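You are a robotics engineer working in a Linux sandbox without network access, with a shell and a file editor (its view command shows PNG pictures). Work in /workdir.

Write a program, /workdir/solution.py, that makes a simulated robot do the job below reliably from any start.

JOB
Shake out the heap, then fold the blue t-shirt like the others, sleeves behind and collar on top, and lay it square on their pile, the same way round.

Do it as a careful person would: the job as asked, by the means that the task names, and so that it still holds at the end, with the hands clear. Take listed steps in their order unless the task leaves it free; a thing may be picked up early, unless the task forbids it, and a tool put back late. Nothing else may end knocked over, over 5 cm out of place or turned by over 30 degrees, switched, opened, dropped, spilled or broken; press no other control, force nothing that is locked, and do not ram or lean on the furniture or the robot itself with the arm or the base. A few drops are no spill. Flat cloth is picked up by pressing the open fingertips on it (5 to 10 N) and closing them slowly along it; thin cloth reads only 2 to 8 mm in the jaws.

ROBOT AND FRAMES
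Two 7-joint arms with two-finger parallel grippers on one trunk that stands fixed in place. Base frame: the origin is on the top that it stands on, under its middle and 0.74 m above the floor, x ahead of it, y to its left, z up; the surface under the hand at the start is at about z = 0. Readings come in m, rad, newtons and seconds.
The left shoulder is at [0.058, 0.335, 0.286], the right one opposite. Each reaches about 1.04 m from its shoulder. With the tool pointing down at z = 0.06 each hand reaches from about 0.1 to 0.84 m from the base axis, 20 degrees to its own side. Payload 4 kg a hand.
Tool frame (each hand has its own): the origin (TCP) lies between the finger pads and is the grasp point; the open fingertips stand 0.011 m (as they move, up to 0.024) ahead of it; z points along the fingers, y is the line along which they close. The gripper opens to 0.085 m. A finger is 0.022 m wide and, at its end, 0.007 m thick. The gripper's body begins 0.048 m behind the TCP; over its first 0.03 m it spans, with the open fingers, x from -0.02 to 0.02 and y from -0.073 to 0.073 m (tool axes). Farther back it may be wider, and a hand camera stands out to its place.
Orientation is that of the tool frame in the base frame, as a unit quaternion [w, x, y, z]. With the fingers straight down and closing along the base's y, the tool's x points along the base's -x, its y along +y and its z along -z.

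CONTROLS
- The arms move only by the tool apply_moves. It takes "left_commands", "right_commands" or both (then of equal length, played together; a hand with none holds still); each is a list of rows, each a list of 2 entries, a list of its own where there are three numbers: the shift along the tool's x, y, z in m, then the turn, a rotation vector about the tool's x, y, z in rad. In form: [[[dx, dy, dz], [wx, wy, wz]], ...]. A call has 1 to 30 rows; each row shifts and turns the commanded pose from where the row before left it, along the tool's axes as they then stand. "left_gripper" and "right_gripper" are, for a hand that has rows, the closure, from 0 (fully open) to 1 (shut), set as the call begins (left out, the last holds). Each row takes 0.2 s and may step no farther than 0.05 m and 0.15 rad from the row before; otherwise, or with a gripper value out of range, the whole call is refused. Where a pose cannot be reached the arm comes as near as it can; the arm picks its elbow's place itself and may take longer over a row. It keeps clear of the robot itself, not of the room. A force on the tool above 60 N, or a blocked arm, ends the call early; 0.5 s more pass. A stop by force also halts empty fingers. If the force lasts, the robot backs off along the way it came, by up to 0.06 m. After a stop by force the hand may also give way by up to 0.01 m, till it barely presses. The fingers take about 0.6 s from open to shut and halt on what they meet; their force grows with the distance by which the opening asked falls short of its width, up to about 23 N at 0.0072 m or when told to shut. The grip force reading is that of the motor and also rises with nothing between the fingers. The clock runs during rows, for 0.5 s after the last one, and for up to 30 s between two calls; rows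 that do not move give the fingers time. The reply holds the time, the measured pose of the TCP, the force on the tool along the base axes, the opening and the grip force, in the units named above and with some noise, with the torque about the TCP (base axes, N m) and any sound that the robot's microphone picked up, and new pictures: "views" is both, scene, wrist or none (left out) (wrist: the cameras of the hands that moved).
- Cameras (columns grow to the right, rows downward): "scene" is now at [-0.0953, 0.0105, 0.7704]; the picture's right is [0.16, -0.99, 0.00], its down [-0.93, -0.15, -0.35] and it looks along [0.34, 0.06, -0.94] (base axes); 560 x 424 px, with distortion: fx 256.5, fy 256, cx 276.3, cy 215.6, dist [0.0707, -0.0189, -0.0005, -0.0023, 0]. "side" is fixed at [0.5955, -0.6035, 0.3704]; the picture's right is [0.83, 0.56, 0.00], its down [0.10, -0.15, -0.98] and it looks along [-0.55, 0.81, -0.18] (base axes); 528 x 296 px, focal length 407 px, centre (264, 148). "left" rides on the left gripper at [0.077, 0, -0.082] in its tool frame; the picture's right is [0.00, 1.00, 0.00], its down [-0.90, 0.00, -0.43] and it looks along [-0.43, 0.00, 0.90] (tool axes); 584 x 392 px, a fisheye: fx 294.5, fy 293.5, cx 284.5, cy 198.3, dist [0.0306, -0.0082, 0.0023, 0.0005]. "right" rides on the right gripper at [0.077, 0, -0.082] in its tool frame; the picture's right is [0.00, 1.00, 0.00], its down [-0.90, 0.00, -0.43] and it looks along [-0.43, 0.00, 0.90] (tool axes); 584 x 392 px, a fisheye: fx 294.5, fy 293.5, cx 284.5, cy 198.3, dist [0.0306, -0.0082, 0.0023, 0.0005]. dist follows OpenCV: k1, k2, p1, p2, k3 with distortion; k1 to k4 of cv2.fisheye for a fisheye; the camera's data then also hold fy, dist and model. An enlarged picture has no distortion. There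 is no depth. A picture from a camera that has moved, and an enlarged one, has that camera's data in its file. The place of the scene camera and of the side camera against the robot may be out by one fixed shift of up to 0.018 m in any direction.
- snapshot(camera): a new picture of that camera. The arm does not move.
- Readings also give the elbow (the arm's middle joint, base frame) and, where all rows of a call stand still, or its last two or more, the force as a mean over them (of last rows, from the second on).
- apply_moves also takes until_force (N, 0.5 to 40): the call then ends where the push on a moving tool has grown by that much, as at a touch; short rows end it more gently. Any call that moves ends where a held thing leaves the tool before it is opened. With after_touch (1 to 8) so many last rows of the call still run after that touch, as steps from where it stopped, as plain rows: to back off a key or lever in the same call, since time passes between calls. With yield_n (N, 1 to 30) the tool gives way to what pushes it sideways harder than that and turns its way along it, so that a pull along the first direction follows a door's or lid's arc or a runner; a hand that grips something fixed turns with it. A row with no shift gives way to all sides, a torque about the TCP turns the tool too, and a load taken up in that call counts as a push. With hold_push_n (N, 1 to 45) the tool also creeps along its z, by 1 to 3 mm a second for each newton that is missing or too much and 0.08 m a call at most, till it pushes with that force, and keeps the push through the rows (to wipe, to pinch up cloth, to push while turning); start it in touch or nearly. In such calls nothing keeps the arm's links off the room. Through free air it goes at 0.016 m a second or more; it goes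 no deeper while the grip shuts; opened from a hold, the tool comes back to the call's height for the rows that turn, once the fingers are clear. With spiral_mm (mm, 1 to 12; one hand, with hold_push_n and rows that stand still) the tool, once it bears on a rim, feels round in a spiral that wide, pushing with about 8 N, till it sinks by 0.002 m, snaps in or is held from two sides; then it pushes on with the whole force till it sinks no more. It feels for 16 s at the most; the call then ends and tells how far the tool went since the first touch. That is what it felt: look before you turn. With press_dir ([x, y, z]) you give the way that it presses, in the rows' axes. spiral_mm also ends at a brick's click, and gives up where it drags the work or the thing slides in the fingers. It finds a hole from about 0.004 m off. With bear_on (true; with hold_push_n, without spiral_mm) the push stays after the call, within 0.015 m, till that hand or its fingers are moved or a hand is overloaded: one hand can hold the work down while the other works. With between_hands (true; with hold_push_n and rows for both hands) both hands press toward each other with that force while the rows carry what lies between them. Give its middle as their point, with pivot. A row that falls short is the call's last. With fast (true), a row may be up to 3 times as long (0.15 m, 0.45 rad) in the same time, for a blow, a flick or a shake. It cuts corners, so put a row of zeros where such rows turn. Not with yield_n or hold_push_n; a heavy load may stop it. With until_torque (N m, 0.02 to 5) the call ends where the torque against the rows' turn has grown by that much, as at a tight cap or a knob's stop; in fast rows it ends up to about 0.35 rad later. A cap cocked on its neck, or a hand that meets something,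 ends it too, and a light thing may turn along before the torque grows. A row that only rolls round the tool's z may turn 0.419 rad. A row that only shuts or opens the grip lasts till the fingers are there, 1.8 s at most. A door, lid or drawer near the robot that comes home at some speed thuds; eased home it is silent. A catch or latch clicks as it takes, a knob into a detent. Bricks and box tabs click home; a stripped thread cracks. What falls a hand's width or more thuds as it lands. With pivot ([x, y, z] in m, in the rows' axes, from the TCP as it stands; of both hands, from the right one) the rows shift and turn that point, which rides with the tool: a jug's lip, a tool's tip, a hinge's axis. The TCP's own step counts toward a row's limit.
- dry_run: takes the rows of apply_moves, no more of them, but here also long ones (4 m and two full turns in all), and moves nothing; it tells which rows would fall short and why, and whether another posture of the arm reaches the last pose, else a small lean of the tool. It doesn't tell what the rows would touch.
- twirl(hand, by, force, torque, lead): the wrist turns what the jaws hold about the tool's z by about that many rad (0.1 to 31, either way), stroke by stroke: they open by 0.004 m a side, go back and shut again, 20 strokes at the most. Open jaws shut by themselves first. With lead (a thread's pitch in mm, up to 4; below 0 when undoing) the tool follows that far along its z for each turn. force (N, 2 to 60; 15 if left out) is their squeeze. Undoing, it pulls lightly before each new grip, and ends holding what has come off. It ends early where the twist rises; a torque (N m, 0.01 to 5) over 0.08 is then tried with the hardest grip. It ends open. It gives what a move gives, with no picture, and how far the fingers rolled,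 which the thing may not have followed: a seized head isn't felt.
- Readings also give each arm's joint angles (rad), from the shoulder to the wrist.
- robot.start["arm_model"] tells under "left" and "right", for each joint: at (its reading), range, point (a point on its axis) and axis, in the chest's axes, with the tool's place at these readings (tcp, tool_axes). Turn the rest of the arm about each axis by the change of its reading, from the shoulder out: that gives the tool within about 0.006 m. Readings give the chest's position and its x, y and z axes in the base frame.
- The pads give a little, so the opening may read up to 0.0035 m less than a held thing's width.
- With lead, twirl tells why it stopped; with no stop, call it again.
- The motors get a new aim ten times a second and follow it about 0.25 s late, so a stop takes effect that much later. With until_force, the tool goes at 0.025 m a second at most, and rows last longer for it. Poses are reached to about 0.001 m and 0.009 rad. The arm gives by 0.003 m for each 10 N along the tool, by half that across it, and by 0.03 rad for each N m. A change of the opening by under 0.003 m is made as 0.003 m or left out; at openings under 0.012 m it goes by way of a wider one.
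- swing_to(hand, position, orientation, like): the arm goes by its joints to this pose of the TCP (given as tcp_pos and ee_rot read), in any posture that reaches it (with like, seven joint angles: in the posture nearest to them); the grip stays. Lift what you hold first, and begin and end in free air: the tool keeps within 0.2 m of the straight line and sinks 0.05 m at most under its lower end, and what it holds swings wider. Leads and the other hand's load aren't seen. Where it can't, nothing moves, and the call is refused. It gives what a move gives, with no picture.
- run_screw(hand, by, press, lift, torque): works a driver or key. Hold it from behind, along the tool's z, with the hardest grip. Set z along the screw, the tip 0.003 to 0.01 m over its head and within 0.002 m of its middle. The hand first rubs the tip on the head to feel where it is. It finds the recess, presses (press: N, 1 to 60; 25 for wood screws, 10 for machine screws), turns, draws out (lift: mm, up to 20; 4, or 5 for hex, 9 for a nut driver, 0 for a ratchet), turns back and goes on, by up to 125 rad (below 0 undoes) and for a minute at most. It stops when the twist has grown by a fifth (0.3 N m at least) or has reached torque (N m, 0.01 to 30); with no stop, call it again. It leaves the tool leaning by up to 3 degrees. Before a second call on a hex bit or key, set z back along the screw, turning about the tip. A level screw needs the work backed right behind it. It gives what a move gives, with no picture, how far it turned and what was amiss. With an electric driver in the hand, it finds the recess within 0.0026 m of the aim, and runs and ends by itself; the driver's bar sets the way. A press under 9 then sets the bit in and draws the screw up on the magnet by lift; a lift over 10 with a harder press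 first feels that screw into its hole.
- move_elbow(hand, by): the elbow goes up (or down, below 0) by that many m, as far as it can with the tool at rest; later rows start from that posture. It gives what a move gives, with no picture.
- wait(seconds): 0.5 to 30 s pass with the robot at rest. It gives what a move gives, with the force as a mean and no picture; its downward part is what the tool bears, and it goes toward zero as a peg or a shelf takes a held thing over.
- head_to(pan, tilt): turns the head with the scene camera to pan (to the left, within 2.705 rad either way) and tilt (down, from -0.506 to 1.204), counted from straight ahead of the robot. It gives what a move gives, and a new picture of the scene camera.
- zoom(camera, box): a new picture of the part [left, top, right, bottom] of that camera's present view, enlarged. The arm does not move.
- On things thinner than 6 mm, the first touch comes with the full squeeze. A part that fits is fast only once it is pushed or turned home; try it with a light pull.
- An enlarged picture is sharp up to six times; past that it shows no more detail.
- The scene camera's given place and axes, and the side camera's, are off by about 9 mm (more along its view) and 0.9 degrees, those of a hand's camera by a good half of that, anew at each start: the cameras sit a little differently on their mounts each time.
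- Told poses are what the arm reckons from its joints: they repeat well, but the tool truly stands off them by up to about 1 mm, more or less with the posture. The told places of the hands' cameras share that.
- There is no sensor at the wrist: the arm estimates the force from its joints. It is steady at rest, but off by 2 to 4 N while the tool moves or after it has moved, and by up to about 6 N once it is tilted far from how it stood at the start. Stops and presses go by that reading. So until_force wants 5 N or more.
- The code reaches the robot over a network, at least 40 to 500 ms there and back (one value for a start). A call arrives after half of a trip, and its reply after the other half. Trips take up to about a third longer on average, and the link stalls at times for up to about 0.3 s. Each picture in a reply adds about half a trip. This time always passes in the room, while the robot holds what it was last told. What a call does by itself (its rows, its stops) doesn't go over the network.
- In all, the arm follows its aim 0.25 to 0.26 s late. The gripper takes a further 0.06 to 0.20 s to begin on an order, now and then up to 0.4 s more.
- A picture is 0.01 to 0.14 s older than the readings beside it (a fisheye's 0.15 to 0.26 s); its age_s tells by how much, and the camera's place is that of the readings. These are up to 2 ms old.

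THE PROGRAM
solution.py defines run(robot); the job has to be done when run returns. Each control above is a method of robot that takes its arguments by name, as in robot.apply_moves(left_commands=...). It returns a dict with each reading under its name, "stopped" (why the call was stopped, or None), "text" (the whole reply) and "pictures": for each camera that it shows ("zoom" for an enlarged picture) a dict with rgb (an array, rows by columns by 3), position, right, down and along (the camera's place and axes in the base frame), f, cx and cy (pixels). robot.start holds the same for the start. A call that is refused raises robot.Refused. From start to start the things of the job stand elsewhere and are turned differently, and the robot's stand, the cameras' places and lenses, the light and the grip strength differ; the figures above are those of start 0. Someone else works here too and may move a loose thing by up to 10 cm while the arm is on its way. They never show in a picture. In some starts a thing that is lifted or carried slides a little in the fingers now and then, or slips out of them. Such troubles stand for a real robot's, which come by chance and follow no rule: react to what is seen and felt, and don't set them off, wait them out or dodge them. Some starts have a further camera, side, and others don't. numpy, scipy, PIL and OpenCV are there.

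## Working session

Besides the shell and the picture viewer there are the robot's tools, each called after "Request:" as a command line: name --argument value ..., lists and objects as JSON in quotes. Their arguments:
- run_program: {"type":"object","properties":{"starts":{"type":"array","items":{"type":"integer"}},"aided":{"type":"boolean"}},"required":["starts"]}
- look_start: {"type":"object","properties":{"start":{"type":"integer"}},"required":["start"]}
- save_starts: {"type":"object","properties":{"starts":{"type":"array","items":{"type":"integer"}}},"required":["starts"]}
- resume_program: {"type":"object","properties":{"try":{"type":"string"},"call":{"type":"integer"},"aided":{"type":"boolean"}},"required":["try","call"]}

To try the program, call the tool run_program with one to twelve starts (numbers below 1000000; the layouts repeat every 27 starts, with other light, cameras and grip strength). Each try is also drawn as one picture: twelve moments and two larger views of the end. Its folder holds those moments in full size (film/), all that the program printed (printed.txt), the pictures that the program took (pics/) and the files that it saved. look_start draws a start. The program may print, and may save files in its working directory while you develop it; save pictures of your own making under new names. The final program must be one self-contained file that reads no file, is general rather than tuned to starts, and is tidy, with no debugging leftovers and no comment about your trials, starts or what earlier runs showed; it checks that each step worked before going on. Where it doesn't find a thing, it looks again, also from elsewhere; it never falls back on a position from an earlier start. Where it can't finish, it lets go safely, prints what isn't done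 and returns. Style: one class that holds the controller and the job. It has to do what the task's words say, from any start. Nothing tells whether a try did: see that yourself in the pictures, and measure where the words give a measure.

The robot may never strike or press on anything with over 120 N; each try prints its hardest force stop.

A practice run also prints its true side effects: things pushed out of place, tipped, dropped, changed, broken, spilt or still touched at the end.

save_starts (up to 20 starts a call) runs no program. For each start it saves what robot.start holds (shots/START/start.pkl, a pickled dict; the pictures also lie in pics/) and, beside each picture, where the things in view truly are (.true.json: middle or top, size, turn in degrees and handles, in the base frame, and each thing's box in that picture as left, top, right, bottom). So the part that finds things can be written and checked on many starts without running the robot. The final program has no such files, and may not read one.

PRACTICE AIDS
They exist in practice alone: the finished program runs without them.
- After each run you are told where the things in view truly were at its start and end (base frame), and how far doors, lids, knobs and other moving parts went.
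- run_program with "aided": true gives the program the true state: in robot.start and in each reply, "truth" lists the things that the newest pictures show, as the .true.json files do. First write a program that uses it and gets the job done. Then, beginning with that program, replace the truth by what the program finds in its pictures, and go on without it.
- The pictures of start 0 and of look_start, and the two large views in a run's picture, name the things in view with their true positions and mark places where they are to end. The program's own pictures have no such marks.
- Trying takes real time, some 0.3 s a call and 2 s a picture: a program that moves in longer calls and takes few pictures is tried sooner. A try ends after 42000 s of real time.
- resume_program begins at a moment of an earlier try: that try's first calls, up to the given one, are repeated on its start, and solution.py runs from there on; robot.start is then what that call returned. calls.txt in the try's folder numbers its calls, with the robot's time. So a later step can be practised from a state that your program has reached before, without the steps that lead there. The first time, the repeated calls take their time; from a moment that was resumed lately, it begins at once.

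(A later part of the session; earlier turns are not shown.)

```bash
cd /workdir/dev; cat src/d_room* src/e_cloth*
```

```text
    # ---- Room on the table ----

    def clearance(self, points, things):
        """How far plane points lie from the robot's feet and from the things."""
        gaps = [length(points - self.shoulder[hand][:2]) - 0.05 for hand in HANDS]
        gaps += [box_distance(thing, points) for thing in (box((0, 0), 0, (0.09, 0.05)), self.pile, *things)]
        return np.min(gaps, 0)

    def spots(self, outline, angles, basin):
        """For each angle the best place for a garment of this outline, as (handicap, place, angle). Sleeves need little room."""
        rim, found = along_edges(outline, 80), []
        sleeve = np.abs(rim[:, 1]) > 0.165
        grid = np.mgrid[0.27:0.55:0.0125, -0.25:0.2:0.0125].reshape(2, -1).T
        for angle in angles:
            offset = turned(rim.mean(0), angle)
            points = grid[:, None] + turned(rim, angle) - offset
            room = np.minimum(self.clearance(points, [basin]) + 0.015 * sleeve, 0.045 * sleeve - box_distance(self.table, points))
            reach = np.array([length(points[:, rim[:, 0] < 0.03] - self.shoulder[hand][:2]) for hand in HANDS])
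            handicap = (600 * np.maximum(0.04 - room.min(1), 0) + 90 * length(grid - HANDIEST)
                        + 200 * np.maximum(0.22 - reach.min((0, 2)), 0) + 200 * np.maximum(reach.max((0, 2)) - 0.76, 0))
            found.append((handicap.min(), grid[handicap.argmin()] - offset, angle))
        return sorted(found, key=lambda spot: spot[0])

    def basin_ways(self, heap):
        """Ways to slide the basin along an edge of the table, those that leave the best room for the shirt first."""
        def free(basin):
            return (box_distance(self.table, basin.centre) < -0.059 and box_distance(basin, heap).min() > 0.01
                    and self.clearance(along_edges(box_corners(basin), 60), []).min() > 0.025)

        ways, start, limit = [], local(self.table, self.basin.centre), self.table.half - 0.06
        square = self.basin.angle + wrap(4 * (self.table.angle - self.basin.angle)) / 4
        for axis, sense, turn in itertools.product((0, 1), (-1, 1), np.radians((0, -45, 45, -90, 90))):
            lane, forward = start.copy(), -np.sign(start[1 - axis]) * np.eye(2)[1 - axis]
            lane[axis] = sense * limit[axis]
            for run in np.arange(0.6, 0.1, -0.02) if length(lane - start) < 0.22 else ():
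                way = [box(placed(self.table, lane + share * run * forward), square + share * turn, BASIN_HALF, BASIN_HEIGHT)
                       for share in np.linspace(0.05, 1, 10)]
                if all(map(free, way)):
                    handicap = np.mean([spot[0] for spot in self.spots(OUTLINE, np.radians((55, 85, 100)), way[-1])])
                    ways.append((handicap + 2 * abs(turn) + 5 * run, [self.basin, *way[::3]]))
                    break
        return [way for _, way in sorted(ways, key=lambda entry: entry[0])]

    def basin_plan(self, way, things):
        """The easiest plan for sliding the basin through these poses by the middle of one of its walls."""
        choices = []
        for hand, wall in itertools.product(HANDS, range(4)):
            outward = [basin.angle + wall * np.pi / 2 for basin in way]
            grips = [(basin.centre + (BASIN_HALF[wall % 2] - 0.005) * unit(angle), angle + np.pi / 2)
                     for basin, angle in zip(way, outward)]
            if all(0.2 < length(place - self.shoulder[hand][:2]) < 0.75 for place, _ in grips):
                above = [waypoint(place, BASIN_HEIGHT + 0.05, yaw, FIXED) for place, yaw in (grips[0], grips[-1])]
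                held = [waypoint(place, BASIN_HEIGHT - 0.024, yaw, FIXED) for place, yaw in grips]
                lookout = waypoint((grips[0][0] + way[0].centre) / 2, 0.27, grips[0][1], CARRY)
                choices.append({hand: [lookout, above[0], *held, above[1]]})
        return self.easiest(self.drafts(choices), things) if choices else None

    # ---- Handling cloth ----

    @staticmethod
    def approach(place, yaw, gap, floor=0.0):
        """Three waypoints down to the cloth. Open fingers are shorter than shut ones."""
        return [waypoint(place, floor + 0.15, yaw, CARRY), waypoint(place, floor + 0.04, yaw, PINCH),
                waypoint(place, floor + 0.009 - 0.013 * (gap / FULL_GAP) ** 2, yaw, PINCH)]

    def set_down(self, place, yaw, ahead, lean=0.0, floor=0.0):
        """Three waypoints that tip the held pleat over ahead, and draw the fingers out from under it."""
        return [waypoint(place, floor + 0.012, yaw, PLACE, lean * ahead),
                waypoint(place + self.WIPE * ahead, floor + self.WIPE_RISE, yaw, LEAVE, lean * ahead),
                waypoint(place + self.WIPE * ahead, floor + 0.13, yaw, HANG, lean * ahead / 2)]

    def holding(self, hands):
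        return all(self.state[hand + "_finger_gap"] > 0.0012 for hand in hands)

    def pinch(self, plan, shirt, gap, sweeps, at=1):
        """Follows a plan down the approach at that waypoint, presses, and shuts the jaws while they sweep along the cloth."""
        self.set_out(plan, gap=gap)
        if at > 1:
            self.follow(plan, 1, at)
        if self.has_moved(self.blue, shirt.overview, self.follow(plan, at, at + 1, views="scene")["pictures"]["scene"]):
            raise Setback("the shirt has been moved")
        self.follow(plan, at + 1, at + 2, step=0.02)
        still, press = {hand: [] for hand in plan.hands}, dict(hold_push_n=7)
        for _ in range(4):
            self.move(still, rest=3, **press)
            if all(self.state[hand + "_force"][2] > 3.5 for hand in plan.hands):
                break
        shares = np.array([[0.34], [0.67], [1], [1]])
        self.move(self.shifted({hand: shares * np.r_[sweep, 0] for hand, sweep in zip(plan.hands, sweeps)}), gap=0, **press)
        if not self.holding(plan.hands):
            self.move(still, rest=2, **press)
        self.check_hold(plan.hands)

    def check_hold(self, hands):
        if not self.holding(hands):
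            raise Setback("the cloth is not in the jaws")

    def let_go(self, plan, at, gap=0.02):
        """Opens the jaws at the waypoint where a set_down begins, and follows the plan to its end."""
        with suppress(Blocked):
            self.follow(plan, at, at + 1, step=0.015, gap=gap, rest=2)
        self.withdraw(plan, at + 1)

    # ---- Shaking out ----

    def far_ends(self, shirt, aslant):
        """Grips at the two ends of the shirt's longest extent, or of the longest that lies well aslant to it."""
        chords = (shirt.rim[::2, None] - shirt.rim[::2]).reshape(-1, 2)
        longest = bearing(chords[length(chords).argmax()])
        if aslant:
            longest = bearing(chords[(length(chords) * (np.abs(np.sin(bearing(chords) - longest)) > 0.55)).argmax()])
        frame = box(shirt.points.mean(0), longest, (0, 0))
        for _ in range(1 if aslant else 2):
            along, across = local(frame, shirt.points).T
            ends = placed(frame, [[end - sense * self.HEAP_INSET, across[sense * (end - along) < 0.014].mean()]
                                  for sense, end in ((1, along.max()), (-1, along.min()))])
            frame.angle = bearing(ends[0] - ends[1])
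        return ends

    def hem_corners(self, shirt, frame):
        rim, grips = local(frame, shirt.rim), []
        for side in (1, -1):
            corner = rim[(rim @ (-1, side) - 10 * np.maximum(length(rim - OUTLINE[0] * (1, side)) - 0.05, 0)).argmax()]
            grips.append(corner + (self.HEM_INSET, -side * (self.HEM_GAP / 2 - self.HEM_OUT)))
        return placed(frame, grips)

    def hanging_plan(self, grips, gap, sweep, freedom, roll):
        """A plan that lifts the shirt by two places; with no roll the jaws close across the line between them."""
        span, choices = length(grips[0] - grips[1]) - 2 * sweep, []
        for pair in (grips, grips[::-1]):
            line = bearing(pair[0] - pair[1])
            turn = wrap(np.pi / 2 - line)
            if abs(turn) < 1.9:
                yaws = {hand: line + roll + np.pi * (hand == "left") for hand in HANDS}
                choices.append({hand: self.approach(grip, yaws[hand], gap) + [
                    waypoint(grip - SIDE[hand] * sweep * unit(line), 0.12, yaws[hand], CARRY),
                    waypoint(self.middle + (0, SIDE[hand] * span / 2), HANG_HEIGHT, yaws[hand] + turn, freedom, (0, 0.15 * SIDE[hand]))]
                    for hand, grip in zip(HANDS, pair)})
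        return self.easiest(self.drafts(choices, back=False, flip=2 * np.pi if freedom is LOOSE and not roll else np.pi), [self.basin])

    def hang_up(self, shirt, grips, gap, sweep, freedom, roll):
        """Lifts the shirt by two places, draws it taut and shakes it."""
        span, plan = length(grips[0] - grips[1]) - 2 * sweep, self.hanging_plan(grips, gap, sweep, freedom, roll)
        if not plan.clear:
            plan = self.hanging_plan(grips, gap, sweep, freedom, np.pi / 2 - roll)
        self.pinch(plan, shirt, gap, [route[plan.keys[4], :2] - route[plan.keys[3], :2] for route in plan.routes.values()])
        self.follow(plan, 3, 5)
        if self.holding(HANDS):
            self.move(self.shifted({hand: [(0, SIDE[hand] * (0.5 - span) / 2, 0)] for hand in HANDS}), step=0.01, until_force=6)
        strokes = np.array([(0, 0, 0), *self.SHAKE * 2, (0, 0, 0), (0, 0, 0), (0, 0, 0)])
        self.travel(self.shifted({hand: strokes - (0, SIDE[hand] * self.SLACK, 0) for hand in HANDS}), step=0.145, fast=True)

    def front_shows(self, by_hem):
        """Whether the hanging shirt turns its front to the robot. A print that hangs upside down may be on a flap of its back."""
        middle = np.mean([self.here(hand)[:3] for hand in HANDS], 0)
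        places = np.stack(np.meshgrid(np.arange(-0.11, 0.11, CELL), np.arange(-0.46, -0.1 if by_hem else 0.045, CELL)), -1)
        points = middle + np.concatenate([0 * places[..., :1], places], -1)
        colours, _ = self.sample(self.picture("scene", points.reshape(-1, 3)), points)
        emblem, wings = self.find_print(colours, self.hull(self.blob(self.blue(colours))), places)
        return emblem is not None and (by_hem or wings is None or wings[1] > emblem[1])

    def lay_out(self, spots, depth, freedom):
        """Trails the hanging shirt down on the best of the spots: (handicap, held edge's place, its way, turn of the hands)."""
        now = {hand: self.here(hand) for hand in HANDS}
        span, drafts = length(now["left"][:2] - now["right"][:2]), []
        for handicap, place, ahead, turn in sorted(spots, key=lambda spot: spot[0])[:5]:
            routes = {}
            for hand in HANDS:
                offset, yaw = (0, SIDE[hand] * span / 2), now[hand][3] + turn
                end, first = place + turned(offset, turn), place - (depth + self.DRAG) * ahead
                route = [now[hand]] + [
                    waypoint(now[hand][:2] - offset + share * (first - now[hand][:2] + offset) + turned(offset, share * turn),
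                             HANG_HEIGHT + share * (depth + 0.04 - HANG_HEIGHT), now[hand][3] + share * turn, freedom)
                    for share in (1 / 3, 2 / 3, 1)]
                route += [waypoint(end - (depth + self.DRAG - 0.03) * ahead, depth - 0.02, yaw, freedom),
                          waypoint(end - 0.045 * ahead, 0.035, yaw, CARRY, 0.8 * self.LEAN * ahead), *self.set_down(end, yaw, ahead, self.LEAN)]
                routes[hand] = route + [self.parked(hand, route[-1])]
            drafts.append(self.draft(routes, True, handicap))
        plan = self.easiest(drafts, [self.basin])
        self.follow(plan, 0, 6)
        self.let_go(plan, 6)

    def shake_roughly(self, shirt, grips, depth):
        """Shakes the shirt by any two places, and lays it so that its hem is likely to be free and face up."""
        self.tucked = None
        angles = np.radians(np.arange(-172.5, 180, 15))
        spots = self.spots(np.where(HUNG_OUTLINE > 0.3, depth, HUNG_OUTLINE), angles[np.abs(np.sin(angles)) < 0.8], self.basin)
        self.hang_up(shirt, grips, self.HEAP_GAP, self.HEAP_SWEEP, LOOSE, 0)
        front = np.pi * self.front_shows(by_hem=False)
        self.lay_out([(handicap, place, -unit(angle), wrap(angle - front)) for handicap, place, angle in spots
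                      if np.cos(angle - front) > 0], depth, LOOSE)

    def shake_by_ends(self, shirt, aslant):
        self.shake_roughly(shirt, self.far_ends(shirt, aslant), 0.31)

    def shake_by_shoulders(self, shirt, frame):
        rim = local(frame, shirt.rim)
        corners = placed(frame, [rim[(rim @ (1, side)).argmax()] for side in (1, -1)])
        grips = np.array([shirt.points[length(shirt.points - corner) < 0.03].mean(0) for corner in corners])
        self.shake_roughly(shirt, grips, np.clip(local(frame, grips)[:, 0].max(), 0.31, 0.39))

    def shake_by_hem(self, shirt, frame):
        """Ends with the shirt face up, and with its collar pointing a way from which the hands can turn it to the pile."""
        self.hang_up(shirt, self.hem_corners(shirt, frame), self.HEM_GAP, self.HEM_SWEEP, CARRY, np.pi / 2)
        front = np.pi * self.front_shows(by_hem=True)
        self.lay_out([(handicap, place, -unit(angle), wrap(angle - front)) for handicap, place, angle in self.flat_spots
                      if abs(wrap(angle - front)) < 2], SHIRT_LENGTH - 0.02, CARRY)
        self.tucked = set()

    # ---- Folding ----

    def tuck(self, shirt, frame):
        """Lifts the shirt by the ends of a crease till a side hangs free, and lays it back with that side trailing under."""
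        side = frame.spread[0]
        crease = self.CREASE + self.ROLL
        if len(frame.spread) == 1:
            crease += np.clip(self.CREASE - np.median(self.flank(shirt, frame, -side)), -0.005, 0.005)
        line = box(placed(frame, (0, side * (crease + self.TAPER * SHIRT_LENGTH / 2))), frame.angle - side * self.TAPER, (0, 0))
        along, across = local(line, shirt.points).T
        on_line = along[np.abs(across + side * 0.004) < CELL]
        ends = placed(line, [(on_line.min() + self.TUCK_INSET, 0), (on_line.max() - self.TUCK_INSET, 0)])
        inward, height = unit(line.angle - side * np.pi / 2), np.clip((side * across).max() + self.TUCK_CLEAR, 0.08, 0.15)
        gap, yaw, routes = self.TUCK_GAP, line.angle, []
        for grip, sense in zip(ends, (-1, 1)):
            held = grip + gap / 2 * inward + sense * self.TAUT * unit(line.angle)
            arc = [(0.8 * height, height, 0), (height + self.OVERSHOOT, height - 0.01, 0), (0.04, 0.035, 0.8)]
            routes.append(self.approach(grip, yaw, gap)
                          + [waypoint(held + way * inward, up, yaw, CARRY, -lean * self.TUCK_LEAN * inward) for way, up, lean in arc]
                          + self.set_down(held + self.TUCK_END * inward, yaw, -inward, self.TUCK_LEAN))
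        choices = [dict(zip(HANDS, pair)) for pair in (routes, routes[::-1]) if pair[0][0][1] > pair[1][0][1] - 0.12]
        plan = self.easiest(self.drafts(choices), [self.basin])
        self.pinch(plan, shirt, gap, [gap / 2 * inward] * 2)
        self.tucked.add(side)
        self.follow(plan, 3, 5, step=self.TUCK_STEP)
        self.follow(plan, 5, 7, step=self.TUCK_STEP)
        self.let_go(plan, 7)

    def way_to_pile(self, start, facing):
        """Places and facings for the hanging shirt, between the mast and the left arm's column to the pile's collar end."""
        goal = placed(self.pile, (self.pile.half[0] + self.RUN_UP, 0))
        stops = [(*start, facing), (*PASSAGE[0], 1.05), (*PASSAGE[1], 1.2), (*goal, self.pile.angle)]
        if goal[1] > 0.33:
            stops.insert(3, (-0.17, 0.29, (self.pile.angle + 0.9) / 2))
        return np.vstack([np.linspace(one, other, int(abs(one[2] - other[2]) / 0.5) + 2)[1:] for one, other in zip(stops, stops[1:])])

    def stacking_plan(self, middle, angle, half):
        """A plan for both hands from the strip's middle to the pile and back; also the waypoint where the trailing begins."""
        drop, ahead = self.FOLDED_LENGTH - self.FOLD_GAP / 2, -unit(self.pile.angle)
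        top, end = middle + 0.9 * drop * unit(angle), placed(self.pile, (self.FOLD_END + self.FOLD_GAP / 2 - self.pile.half[0], 0))
        way = self.way_to_pile(top, angle)
        first_yaw, yaw, last_yaw = np.array([min(angle, 1.2), angle, self.pile.angle]) + np.pi / 2
        carried = [waypoint(stop[:2], self.CARRY_HEIGHT, stop[2] + np.pi / 2, THREAD) for stop in way]
        trailed = np.linspace(waypoint(way[-1, :2], PILE_HEIGHT + drop - self.DIP, last_yaw, TRAIL, self.FOLD_LEAN * ahead),
                              waypoint(end - 0.03 * ahead, PILE_HEIGHT + 0.04, last_yaw, CARRY, self.FOLD_LEAN * ahead), 5)
        # Each stage: its waypoints, how much farther out the hands stand, their toe-in, and how firmly that is kept.
        stages = [([waypoint(middle, 0.19, first_yaw, HANG)], 0.06, 0, 0), (self.approach(middle, yaw, self.FOLD_GAP, 0.002), 0, 0, (0, 30, 30)),
                  ([waypoint(top, height, yaw, TRAIL) for height in (drop + 0.02, self.CARRY_HEIGHT)], self.FOLD_TAUT, 1, (30, 15)),
                  (carried, self.FOLD_TAUT, 1, 10), (trailed, self.FOLD_TAUT, (1, 1, 0.7, 0.3, 0), (25, 25, 15, 10, 10)),
                  (self.set_down(end, last_yaw, ahead, self.FOLD_LEAN, PILE_HEIGHT + self.FOLD_FLOOR), self.FOLD_TAUT, 0, (10, 10, 0)),
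                  ([point for point in carried[-2::-1] if point[0] <= PASSAGE[0][0]], self.FOLD_TAUT, 0, 0)]
        route = np.vstack([stage[0] for stage in stages])
        spread, toe, route[:, 10] = np.hstack([[np.broadcast_to(entry, len(points)) for entry in rest] for points, *rest in stages])
        outward, choices = unit(route[:, 3]), []
        for splays in self.SPLAYS:
            choices.append({hand: route.copy() for hand in HANDS})
            for hand, splay in zip(HANDS, splays):
                choices[-1][hand][:, :2] += SIDE[hand] * (half + spread)[:, None] * outward
                choices[-1][hand][:, 4:6] += SIDE[hand] * (splay + self.TOE_IN * toe)[:, None] * outward
        return self.easiest(self.drafts(choices), [self.basin, self.pile]), 6 + len(way)

    def stack(self, shirt, frame):
        """Lifts the strip by its middle, so that it hangs in half, and trails it over the pile with the collar half on top."""
        self.locate_pile()
        self.turn_head(FRONT_VIEW)
        left, right = (np.polyfit(STATIONS, side * self.flank(shirt, frame, side), 1) for side in (1, -1))
        slope, offset = (left + right) / 2
        frame = box(placed(frame, (0, offset)), frame.angle + slope, (0, 0))
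        fold = local(frame, shirt.rim)[:, 0].max() - self.FOLDED_LENGTH
        plan, over = self.stacking_plan(placed(frame, (fold, 0)), frame.angle, np.polyval(left - right, fold) / 2 - self.FOLD_INSET)
        self.pinch(plan, shirt, self.FOLD_GAP, [self.FOLD_SWEEP * self.FOLD_GAP * unit(frame.angle)] * 2, at=2)
        try:
            for first, last, step in ((4, 6, 0.03), (6, over, 0.035), (over, over + 6, 0.025)):
                self.check_hold(HANDS)
                self.follow(plan, first, last, step=step)
        except Setback:
            self.retrace(plan, 5, over + 6)
            raise
        self.let_go(plan, over + 6, self.FOLD_OPEN)

    def fetch(self, shirt):
        """Brings the shirt back to the middle of the table with one hand, from the pile or from where it has fallen."""
        self.tucked = None
        grip, choices = shirt.points[self.outside(shirt, shirt.points).argmin()], []
        stops = np.array([self.middle] + [stop for stop in (*PASSAGE, (-0.17, 0.29)) if stop[0] > grip[0] - 0.06] + [grip])
        for hand in HANDS:
            yaws = np.unwrap(self.azimuth(hand, stops)) + np.pi
            way = [waypoint(stop, FETCH_HEIGHT, yaw, ROAM) for stop, yaw in zip(stops, yaws)]
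            down = self.approach(grip, yaws[-1], self.HEAP_GAP, PILE_HEIGHT * (box_distance(self.pile, grip) < 0.02))
            choices.append({hand: [*way, *down, down[0], *way[::-1], waypoint(self.middle, 0.1, yaws[0], LOOSE), way[0]]})
        plan, at = self.easiest(self.drafts(choices, flip=np.pi / 2), [self.basin]), len(stops) + 1
        try:
            self.pinch(plan, shirt, self.HEAP_GAP, [(self.HEAP_SWEEP, 0)], at)
        except Setback:
            self.retrace(plan, 0, at + 2)
            raise
        self.follow(plan, at + 2, len(plan.keys) - 3, step=0.035)
        self.let_go(plan, len(plan.keys) - 3, self.HEAP_GAP)

    HEAP_INSET, HEAP_GAP, HEM_GAP, HEM_OUT, HEM_INSET = 0.015, 0.04, 0.034, 0.004, 0.017
    HEAP_SWEEP, HEM_SWEEP = 0.003, 0.011
    LEAN, WIPE, WIPE_RISE, DRAG, SLACK = 0.2, 0.03, 0.025, 0.06, 0.009
    SHAKE = [(0.09, 0, -0.03), (0, 0, 0.015)]
    TAPER, CREASE, ROLL, TUCK_GAP, TUCK_INSET, TUCK_CLEAR, TUCK_LEAN, TUCK_END, TUCK_STEP, OVERSHOOT, TAUT = 0.015, 0.08, 0.005, 0.036, 0.016, 0.005, 0.48, 0.0, 0.025, 0.028, 0.002
    FOLDED_LENGTH, FOLD_INSET, FOLD_GAP, FOLD_SWEEP, FOLD_END, FOLD_LEAN, FOLD_FLOOR, FOLD_OPEN, FOLD_TAUT = 0.228, 0.014, 0.06, 0.5, -0.009, 0.48, 0.006, 0.03, 0.003
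    CARRY_HEIGHT, RUN_UP, DIP, TOE_IN = 0.28, 0.012, 0.0, 0.2
    SPLAYS = ((0.22, 0.22), (0.36, 0.08), (0.08, 0.36), (0.05, 0.05))
```

```bash
cd /workdir/dev; cat src/f_job*; cat x2.py; cat dbg.py
```

```text
    # ---- Looking ----

    def turn_head(self, view):
        if view != self.view:
            self.call("head_to", **view)
            self.view = view
        return self.picture("scene")

    def close_ups(self, place, views):
        """Pictures of a place by both hand cameras, from one or two viewpoints each."""
        routes = {}
        for hand, side in SIDE.items():
            route = [waypoint(place + (0.06, 0.15 * side), 0.21, np.pi, CARRY),
                     waypoint(place + (0.12, 0.17 * side), 0.29, np.pi * (1 + 0.92 * side), CARRY)][:views]
            routes[hand] = [self.parked(hand, route[0]), *route, self.parked(hand, route[-1])]
        plan, pictures = self.easiest([self.draft(routes)], []), []
        with suppress(Blocked):
            for index in range(views):
                self.follow(plan, index, index + 1) if index else self.set_out(plan)
                self.call("wait", seconds=0.5)
                pictures += [self.picture(hand) for hand in HANDS]
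            self.follow(plan, views, views + 1)
        self.park()
        return pictures

    def survey(self):
        """Finds the table, the pile and the basin, and fits the cameras' mounts."""
        self.park()
        overviews = [self.turn_head(FRONT_VIEW)]
        for pan in (2.0, -2.0, 1.0, -1.0, 2.7):
            self.pile_view = dict(pan=pan, tilt=1.2)
            overviews.append(self.turn_head(self.pile_view))
            self.table = self.find_table(overviews)
            self.pile = self.find_pile(overviews[-1])
            if self.pile:
                break
        else:
            raise Unfinished("the pile of folded shirts is not to be seen")
        behind = self.enlarged(overviews[-1], lifted(np.vstack([box_corners(box(self.pile.centre, 0, (0.2, 0.2))), (0.1, 0)]), 0))
        front = self.turn_head(FRONT_VIEW)
        ahead = self.enlarged(front, lifted(np.array([[0.08, 0.3], [0.08, -0.3], [0.5, 0.42], [0.5, -0.42], [0.8, 0]]), 0))
        self.basin = self.find_basin(front, *BASIN_SEARCH)[1]
        heap = self.find_shirt([front], 0.04)
        self.calibrate([ahead, behind], self.close_ups(heap.points.mean(0) if heap else np.array([0.25, 0.0]), 2))
        self.table, self.pile = self.find_table(overviews), self.find_pile(behind) or self.pile

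    def locate_pile(self):
        """Looks at the pile afresh, and farther round if it is not where it was."""
        for pan in (0, -0.5, 0.5):
            overview = self.turn_head(dict(self.pile_view, pan=min(self.pile_view["pan"] + pan, 2.7)))
            pile = self.find_pile(self.enlarged(overview, lifted(box_corners(box(self.pile.centre, 0, (0.22, 0.22))), 0)))
            if pile:
                self.pile = pile
                return
        raise Unfinished("the pile of folded shirts is not to be seen")

    def look(self, view=FRONT_VIEW, height=0.006):
        """The shirt as it lies now, or None. A heap's foot hides behind its top, so the hands look at it as well."""
        for _ in range(3):
            overview = self.turn_head(view)
            shirt = self.find_shirt([overview], height)
            if shirt is None or view is FRONT_VIEW and shirt.points[:, 0].mean() < 0.05:
                return None
            pictures = [self.enlarged(overview, lifted(box_corners(box(
                (shirt.rim.min(0) + shirt.rim.max(0)) / 2, 0, np.ptp(shirt.rim, axis=0) / 2 + 0.02)), height))]
            if shirt.share < 0.35 and view is FRONT_VIEW:
                pictures += self.close_ups(shirt.points.mean(0), 1)
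                if self.has_moved(self.blue, overview, self.picture("scene")):
                    continue
            shirt = self.find_shirt(pictures, height)
            if shirt:
                shirt.overview, shirt.picture = overview, pictures[0]
                return shirt
        return None

    def look_behind(self):
        for view in (self.pile_view, *(dict(pan=pan, tilt=1.2) for pan in (1.0, 2.7, -1.0, -2.0, 0.0))):
            shirt = self.look(view, PILE_HEIGHT + 0.012)
            if shirt:
                return shirt
        raise Unfinished("the blue shirt is not to be seen")

    # ---- The job ----

    def attempt(self, step, *arguments):
        """Whether a step went through. If not, the hands are parked and the failure is counted against it."""
        try:
            step(*arguments)
        except Setback as setback:
            self.failures[step] += 1.5 if isinstance(setback, Blocked) else 1
            self.park()
            return False
        self.failures.clear()
        return True

    def check_basin(self, picture):
        """Fails if a picture clearly shows the basin elsewhere than where it was."""
        clarity, basin = self.find_basin(picture, self.basin.centre, 0.12)
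        basin.angle = self.basin.angle + wrap(2 * (basin.angle - self.basin.angle)) / 2
        shift = length(box_corners(basin) - box_corners(self.basin)).mean()
        if clarity > 0.045 and shift > (0.025 if picture["camera"] == "scene" else 0.016):
            self.basin = basin
            raise Setback("the basin has been moved")

    def slide_basin(self, way, plan):
        (hand,), last = plan.hands, len(plan.keys) - 1
        self.set_out(plan, gap=0.05)
        self.call("wait", seconds=0.5)
        self.check_basin(self.picture(hand))
        self.check_basin(dict(self.follow(plan, 1, 2, views="scene")["pictures"]["scene"], camera="scene"))
        self.follow(plan, 2, 3, step=0.02)
        self.move({hand: []}, rest=1, gap=0)
        if not self.holding(plan.hands):
            raise Setback("the basin's wall was not caught")
        self.basin_way = self.basin_way or way
        for index, basin in enumerate(way[1:], 3):
            self.follow(plan, index, index + 1, step=0.03)
            self.basin = basin
        self.follow(plan, last - 2, last, gap=0.035, rest=3)

    def make_room(self):
        """Slides the basin along the table's edge, out of the way, and works out where the shirt can be spread."""
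        self.basin = self.find_basin(self.turn_head(FRONT_VIEW), *BASIN_SEARCH)[1]
        while not self.basin_way and self.failures.total() < 5:
            heap = self.find_shirt([self.turn_head(FRONT_VIEW)], 0.04) or self.look_behind()
            things = [box(heap.points.mean(0), 0, (0.08, 0.08), HEAP_HEIGHT)]
            plans = ((way, self.basin_plan(way, things)) for way in self.basin_ways(heap.rim))
            way, plan = next(((way, plan) for way, plan in plans if plan and plan.strain < 4), (None, None))
            if plan is None:
                break
            self.attempt(self.slide_basin, way, plan)
        spots, least = self.spots(OUTLINE, np.radians(np.arange(40, 125, 14)), self.basin), max(1.55 - self.pile.angle, 0.85)
        if spots[0][0] > 40:
            raise Unfinished("there is no room to spread the shirt")
        self.flat_spots = [(handicap + 100 * max(least - angle, 0), place, angle) for handicap, place, angle in spots]
        self.middle = np.mean([place + SHIRT_LENGTH / 2 * unit(angle) for _, place, angle in spots], 0)

    def restore_basin(self):
        """Slides the basin back to where it stood, unless the shirt lies in its way."""
        if not self.basin_way:
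            return
        home, shirt = self.basin_way[0], self.find_shirt([self.turn_head(FRONT_VIEW)])
        if shirt and min(box_distance(basin, shirt.points).min() for basin in self.basin_way) < 0:
            raise Unfinished("the shirt lies in its way")
        for _ in range(4):
            far = length(self.basin.centre - home.centre)
            if far < 0.025 and abs(self.basin.angle - home.angle) < 0.25:
                return
            way = [self.basin, *(basin for basin in self.basin_way[:0:-1] if length(basin.centre - home.centre) < far - 0.03), home]
            plan = self.basin_plan(way, [])
            if plan is None:
                break
            if self.attempt(self.slide_basin, way, plan):
                self.attempt(self.check_basin, self.picture("scene"))
        raise Unfinished("the hands cannot get at it")

    def lies_neatly(self, shirt, done):
        """The shirt's frame if it lies flat and face up, with no side folded but those that were tucked; else None."""
        if self.tucked is None or shirt.emblem is None:
            return None
        misfit, frame = self.fit_front(shirt)
        whole = frame.filled > 0.94 and frame.short < 0.01 + 0.005 * done.count(self.shake_by_hem) + 0.01 * len(self.tucked)
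        straight = all(self.flank(shirt, frame, side).max() < self.CREASE + 0.022 for side in {1, -1} - {*frame.spread})
        return frame if misfit < 0.0065 and whole and straight and {*frame.spread, *self.tucked} == {1, -1} else None

    def lies_on_pile(self, shirt):
        """Whether the shirt lies face up on the pile, with its edges at the pile's."""
        rim = local(self.pile, shirt.rim)
        overhang = np.array([rim.max(0), -rim.min(0)]) - PILE_HALF
        return shirt.emblem is not None and np.abs(overhang).max() < PILE_TOLERANCE + 0.005

    def next_steps(self, shirt, done):
        """The steps that suit a shirt on the table, the best first, each with its further arguments."""
        steps, frame = [], self.lies_neatly(shirt, done)
        if frame:
            steps.append((self.tuck if frame.spread else self.stack, frame))
        misfit, frame = self.fit_hem(shirt)
        if misfit < 0.009:
            face_up = shirt.emblem is not None and (shirt.wings is None or (shirt.wings - shirt.emblem) @ unit(frame.angle) > -0.015)
            if done[-1] == self.shake_by_shoulders or face_up and (done[-1] != self.shake_by_hem or steps):
                steps.append((self.shake_by_hem, frame))
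            steps.append((self.shake_by_shoulders, frame))
        aslant = done[-1] == self.shake_by_ends and done.count(self.shake_by_ends) % 3 > 0
        return steps + [(self.shake_by_ends, aslant or self.failures[self.shake_by_ends] > 1), (self.fetch,)]

    def fold_and_stack(self):
        """Looks at the shirt and takes the step that suits it, till it lies folded on the pile."""
        done = [None]
        for _ in range(MOST_STEPS):
            shirt = self.look()
            if shirt:
                steps = self.next_steps(shirt, done)
            else:
                shirt, steps = self.look_behind(), [(self.fetch,)]
                if done[-1] == self.stack and self.lies_on_pile(shirt):
                    return
            step, *arguments = next((step for step in steps if self.failures[step[0]] < 3), [None])
            if step is None:
                raise Unfinished("the hands cannot get at it")
            if self.attempt(step, shirt, *arguments):
                done.append(step)
        raise Unfinished("it would not come to lie neatly")

    def work(self):
        """Does the job, and puts the basin back even if the job has to be given up."""
        for stages, aim in (((self.survey, self.make_room, self.fold_and_stack), "the blue t-shirt is not folded on the pile"),
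                            ((self.restore_basin,), "the basin is not back in its place")):
            try:
                for stage in stages:
                    stage()
            except (Unfinished, Setback) as trouble:
                print(f"Not done: {aim}: {trouble}.")
                with suppress(Unfinished, Setback):
                    self.park()


FOLDS = [dict(CREASE=0.09, FOLD_INSET=0.036), dict(CREASE=0.087, FOLD_INSET=0.042), dict(CREASE=0.09, FOLD_INSET=0.028)]
ORDER = [162, 163, 165, 166, 167, 170, 173, 174, 178, 181, 183, 184]


def trial(f, robot):
    i = ORDER.index(f.st) if f.st in ORDER else f.st; V = FOLDS[i % 3]; vars(f).update(V); f.log(V)
    f.limit, f.force_fetch = 6800, 7200 * (i % 2)
    try:
        f.work()
    finally:
        print(V, f.story); f.log(f.story)


import os, sys, time, pickle


class Dev(ShirtFolder):
    def __init__(self, robot):
        super().__init__(robot)
        self.st = int(os.environ.get('ST') or os.getcwd().split('start')[-1].split('_')[0])
        self.n, self.t0, self.truth = 0, time.time(), robot.start.get('truth') or []
        self.logf = open(os.environ.get('LOG', 'log.txt'), 'w'); self.k = 0; self.story = []; self.out = os.environ.get('OUT', '')

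    def log(self, *a):
        print(*a, file=self.logf, flush=True)

    def thing(self, word):
        return next((t for t in self.truth if word in t['name']), None)

    def call(self, control, **kw):
        t = time.time(); self.n += 1
        try:
            out = super().call(control, **kw)
        except Blocked as e:
            self.log(self.n, control, 'REFUSED', e); raise
        rows = max([len(v) for k, v in kw.items() if k.endswith('commands')] or [0])
        who = '<'.join([f.name for f in __import__('traceback').extract_stack()[-2::-1] if f.name not in ('move', 'travel', 'call')][:3])
        self.log('%d %s[%s] %s clock %s real %.0f/%.0f %s' % (self.n, control, rows or '', who, out.get('clock'), time.time() - t, time.time() - self.t0, 'STOP ' + out['stopped'] if out.get('stopped') else ''))
        if 'left_tcp_pos' in out and control in ('apply_moves', 'swing_to'):
            for h in HANDS:
                if h + '_commands' in kw or kw.get('hand') == h:
                    w = self.here(h)
                    self.log('    ', h[0], 'tip', w[:3].round(4).tolist(), 'yaw/lean', w[3:6].round(2).tolist(), 'F', out[h + '_force'], 'gap', out[h + '_finger_gap'], out[h + '_finger_force'], np.round(out[h + '_joint angles'], 1).tolist())
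        for l in out['text'].split('\n'):
            if not l.startswith(('clock', 'left_', 'right_', 'chest', 'head pan', 'left joints', 'right joints', 'taken')) and 'cy of its own' not in l and l != out.get('stopped'): self.log('     |', l)
        if out.get('truth'):
            self.truth = [t for t in self.truth if t['name'] not in [u['name'] for u in out['truth']]] + out['truth']
            t = self.thing('blue t')
            line = str((t['own_corners'], t['neck'], t['lies_open'], t['top_z'])) if t else ''
            if line != getattr(self, 'tline', ''): self.log('     T', line)
            self.tline = line
        return out

    def explain(self, plan):
        T = plan.terms ** 2; n = (T.shape[1] - 25) // len(plan.hands); o = {}
        for i, h in enumerate(plan.hands):
            t = T[:, i * n:(i + 1) * n]; k = 0
            for name, m in (('pos', 3), ('lean', 3), ('toe', 1), ('yaw', 1), ('lev', 1), ('roll', 2), ('lim', 7), ('sing', 2), ('floor', 22), ('steep', 1), ('body', 18), ('self', 10)):
                v = t[:, k:k + m].sum(1); k += m
                if v.sum() > 4: o[h[0] + name] = '%d@%d' % (v.sum(), np.searchsorted(plan.keys, v.argmax()))
        v = T[:, -22:].sum(1)
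        if v.sum() > 3: o['arms'] = '%d@%d' % (v.sum(), np.searchsorted(plan.keys, v.argmax()))
        o['smooth'] = round(plan.cost - T.sum()); return o

    def easiest(self, drafts, things):
        t = time.time(); plan = super().easiest(drafts, things)
        self.log('  PLAN cost %.0f strain %.1f handicap %.0f' % (plan.cost, plan.strain, plan.handicap), sys._getframe(1).f_code.co_name, 'of', len(drafts), '%.1fs' % (time.time() - t), 'clear' if plan.clear else 'NOTCLEAR', self.explain(plan))
        return plan

    def follow(self, plan, first, last, **options):
        who = sys._getframe(1).f_code.co_name
        if who in ('tuck', 'stack', 'lay_out') and 'views' not in options: options['views'] = 'both'
        if who == 'stack' and options.get('step') == 0.025: self.turn_head(self.pile_view); super().follow(plan, first, first + 1, **options); super().follow(plan, first + 1, first + 4, **options); first += 4
        if who == 'let_go' and 'gap' in options and sys._getframe(2).f_code.co_name != 'lay_out': options['views'] = 'wrist'
        reply = super().follow(plan, first, last, **options)
        miss = max(length(self.pose(h)[0] - a.tcp[plan.keys[last]]) for h, a in plan.arms.items())
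        drift = max(np.abs(self.joints(h) - a.joints[plan.keys[last]]).max() for h, a in plan.arms.items())
        if miss > 0.005 or drift > 0.35: self.log('  MISS %.3f drift %.2f' % (miss, drift), {h: a.joints[plan.keys[last]].round(1).tolist() for h, a in plan.arms.items()})
        return reply

    def find_basin(self, picture, near, radius):
        score, basin = super().find_basin(picture, near, radius); t = self.thing('basin')
        self.log('  BASIN', picture['camera'], radius, '%.4f' % score, basin.centre.round(3), round(np.degrees(basin.angle)), t and (t['centre'], t['yaw']))
        return score, basin

    def find_print(self, *a):
        found = super().find_print(*a)
        if sys._getframe(1).f_code.co_name == 'front_shows': self.log('  PRINT', found)
        return found

    def look(self, *a, **k):
        shirt = super().look(*a, **k)
        if shirt is None: self.log('  LOOK none'); return None
        self.k += 1
        self.log('  LOOK', self.k, 'share %.2f' % shirt.share, 'emblem', shirt.emblem, self.thing('blue t'))
        self.save()
        pickle.dump(dict(picture=shirt.picture, overview=shirt.overview, rim=shirt.rim, mount=self.mount, table=self.table, pile=self.pile, basin=self.basin, truth=self.truth, n=self.n), open(self.out + 'look%02d.pkl' % self.k, 'wb'))
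        return shirt

    def squared(self, shirt, angle):
        """The rectangle that the folded shirt fills, facing about that way, with the collar's rise included."""
        near = box_distance(box(shirt.points.mean(0), 0, (0.3, 0.3)), shirt.places) < 0
        window = np.ix_(near.any(1), near.any(0))
        shape = self.best_rectangle(2.0 * shirt.mask[window] - 1, shirt.places[window], shirt.points.mean(0),
                                    angle + np.radians(np.arange(-14, 14.1, 1)))
        return box(placed(shape, (COLLAR_RISE / 2, 0)), shape.angle, shape.half + (COLLAR_RISE / 2, 0))

    def next_steps(self, shirt, done):
        steps = super().next_steps(shirt, done)
        m, fr = self.fit_front(shirt) if shirt.emblem is not None else (1, None)
        self.log('  FRONT %.4f' % m, fr)
        if fr and m < 0.009: self.log('  FLANKS', [self.flank(shirt, fr, s).round(3).tolist() for s in (1, -1)])
        h = self.fit_hem(shirt); self.log('  HEM %.4f' % h[0], h[1])
        self.story.append('%.2f/%.0f/%.2f/%.0f' % (shirt.share, 1000 * min(m, 0.099), fr.filled if fr else 0, 1000 * min(h[0], 0.099)))
        if steps[0][0] == self.stack: self.story.append(str((2 * self.squared(shirt, fr.angle).half).round(3)))
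        if time.time() - self.t0 > self.limit and steps[0][0] not in (self.tuck, self.stack) or getattr(self, 'fetched', 0): raise Unfinished('time')
        return steps

    limit, force_fetch = 1e9, 0

    def attempt(self, step, *a):
        self.log('  STEP', step.__name__); self.story.append(step.__name__.split('_')[-1]); self.stop_after = getattr(self, 'stop_after', 0)
        ok = super().attempt(step, *a)
        if step == self.fetch and self.stop_after: self.fetched = 1
        return ok

    def lies_on_pile(self, shirt):
        ok = super().lies_on_pile(shirt); p = local(self.pile, shirt.rim)
        self.story.append('on pile %s %s %s look %d' % (ok, p.min(0).round(3), p.max(0).round(3), self.k)); self.log('  ONPILE', self.k)
        if time.time() - self.t0 < self.force_fetch or not ok and time.time() - self.t0 < self.limit: self.stop_after = 1; return False
        return True if self.limit < 1e9 else ok

    def park(self):
        e = sys.exc_info()[1]
        if e: self.log('  SETBACK', e); self.story.append(str(e)[:40])
        super().park()

    def save(self):
        pickle.dump({k: v for k, v in vars(self).items() if k not in ('robot', 'logf', 'state', 'truth')}, open(self.out + 'self.pkl', 'wb'))


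def run(robot):
    f = Dev(robot)
    try:
        trial(f, robot)
    except Exception as e:
        import traceback; f.log(traceback.format_exc()); print('ERR', repr(e)[:150], traceback.extract_tb(e.__traceback__)[-1].lineno)
    print('real', round(time.time() - f.t0), 'clock', f.state['clock'])
```

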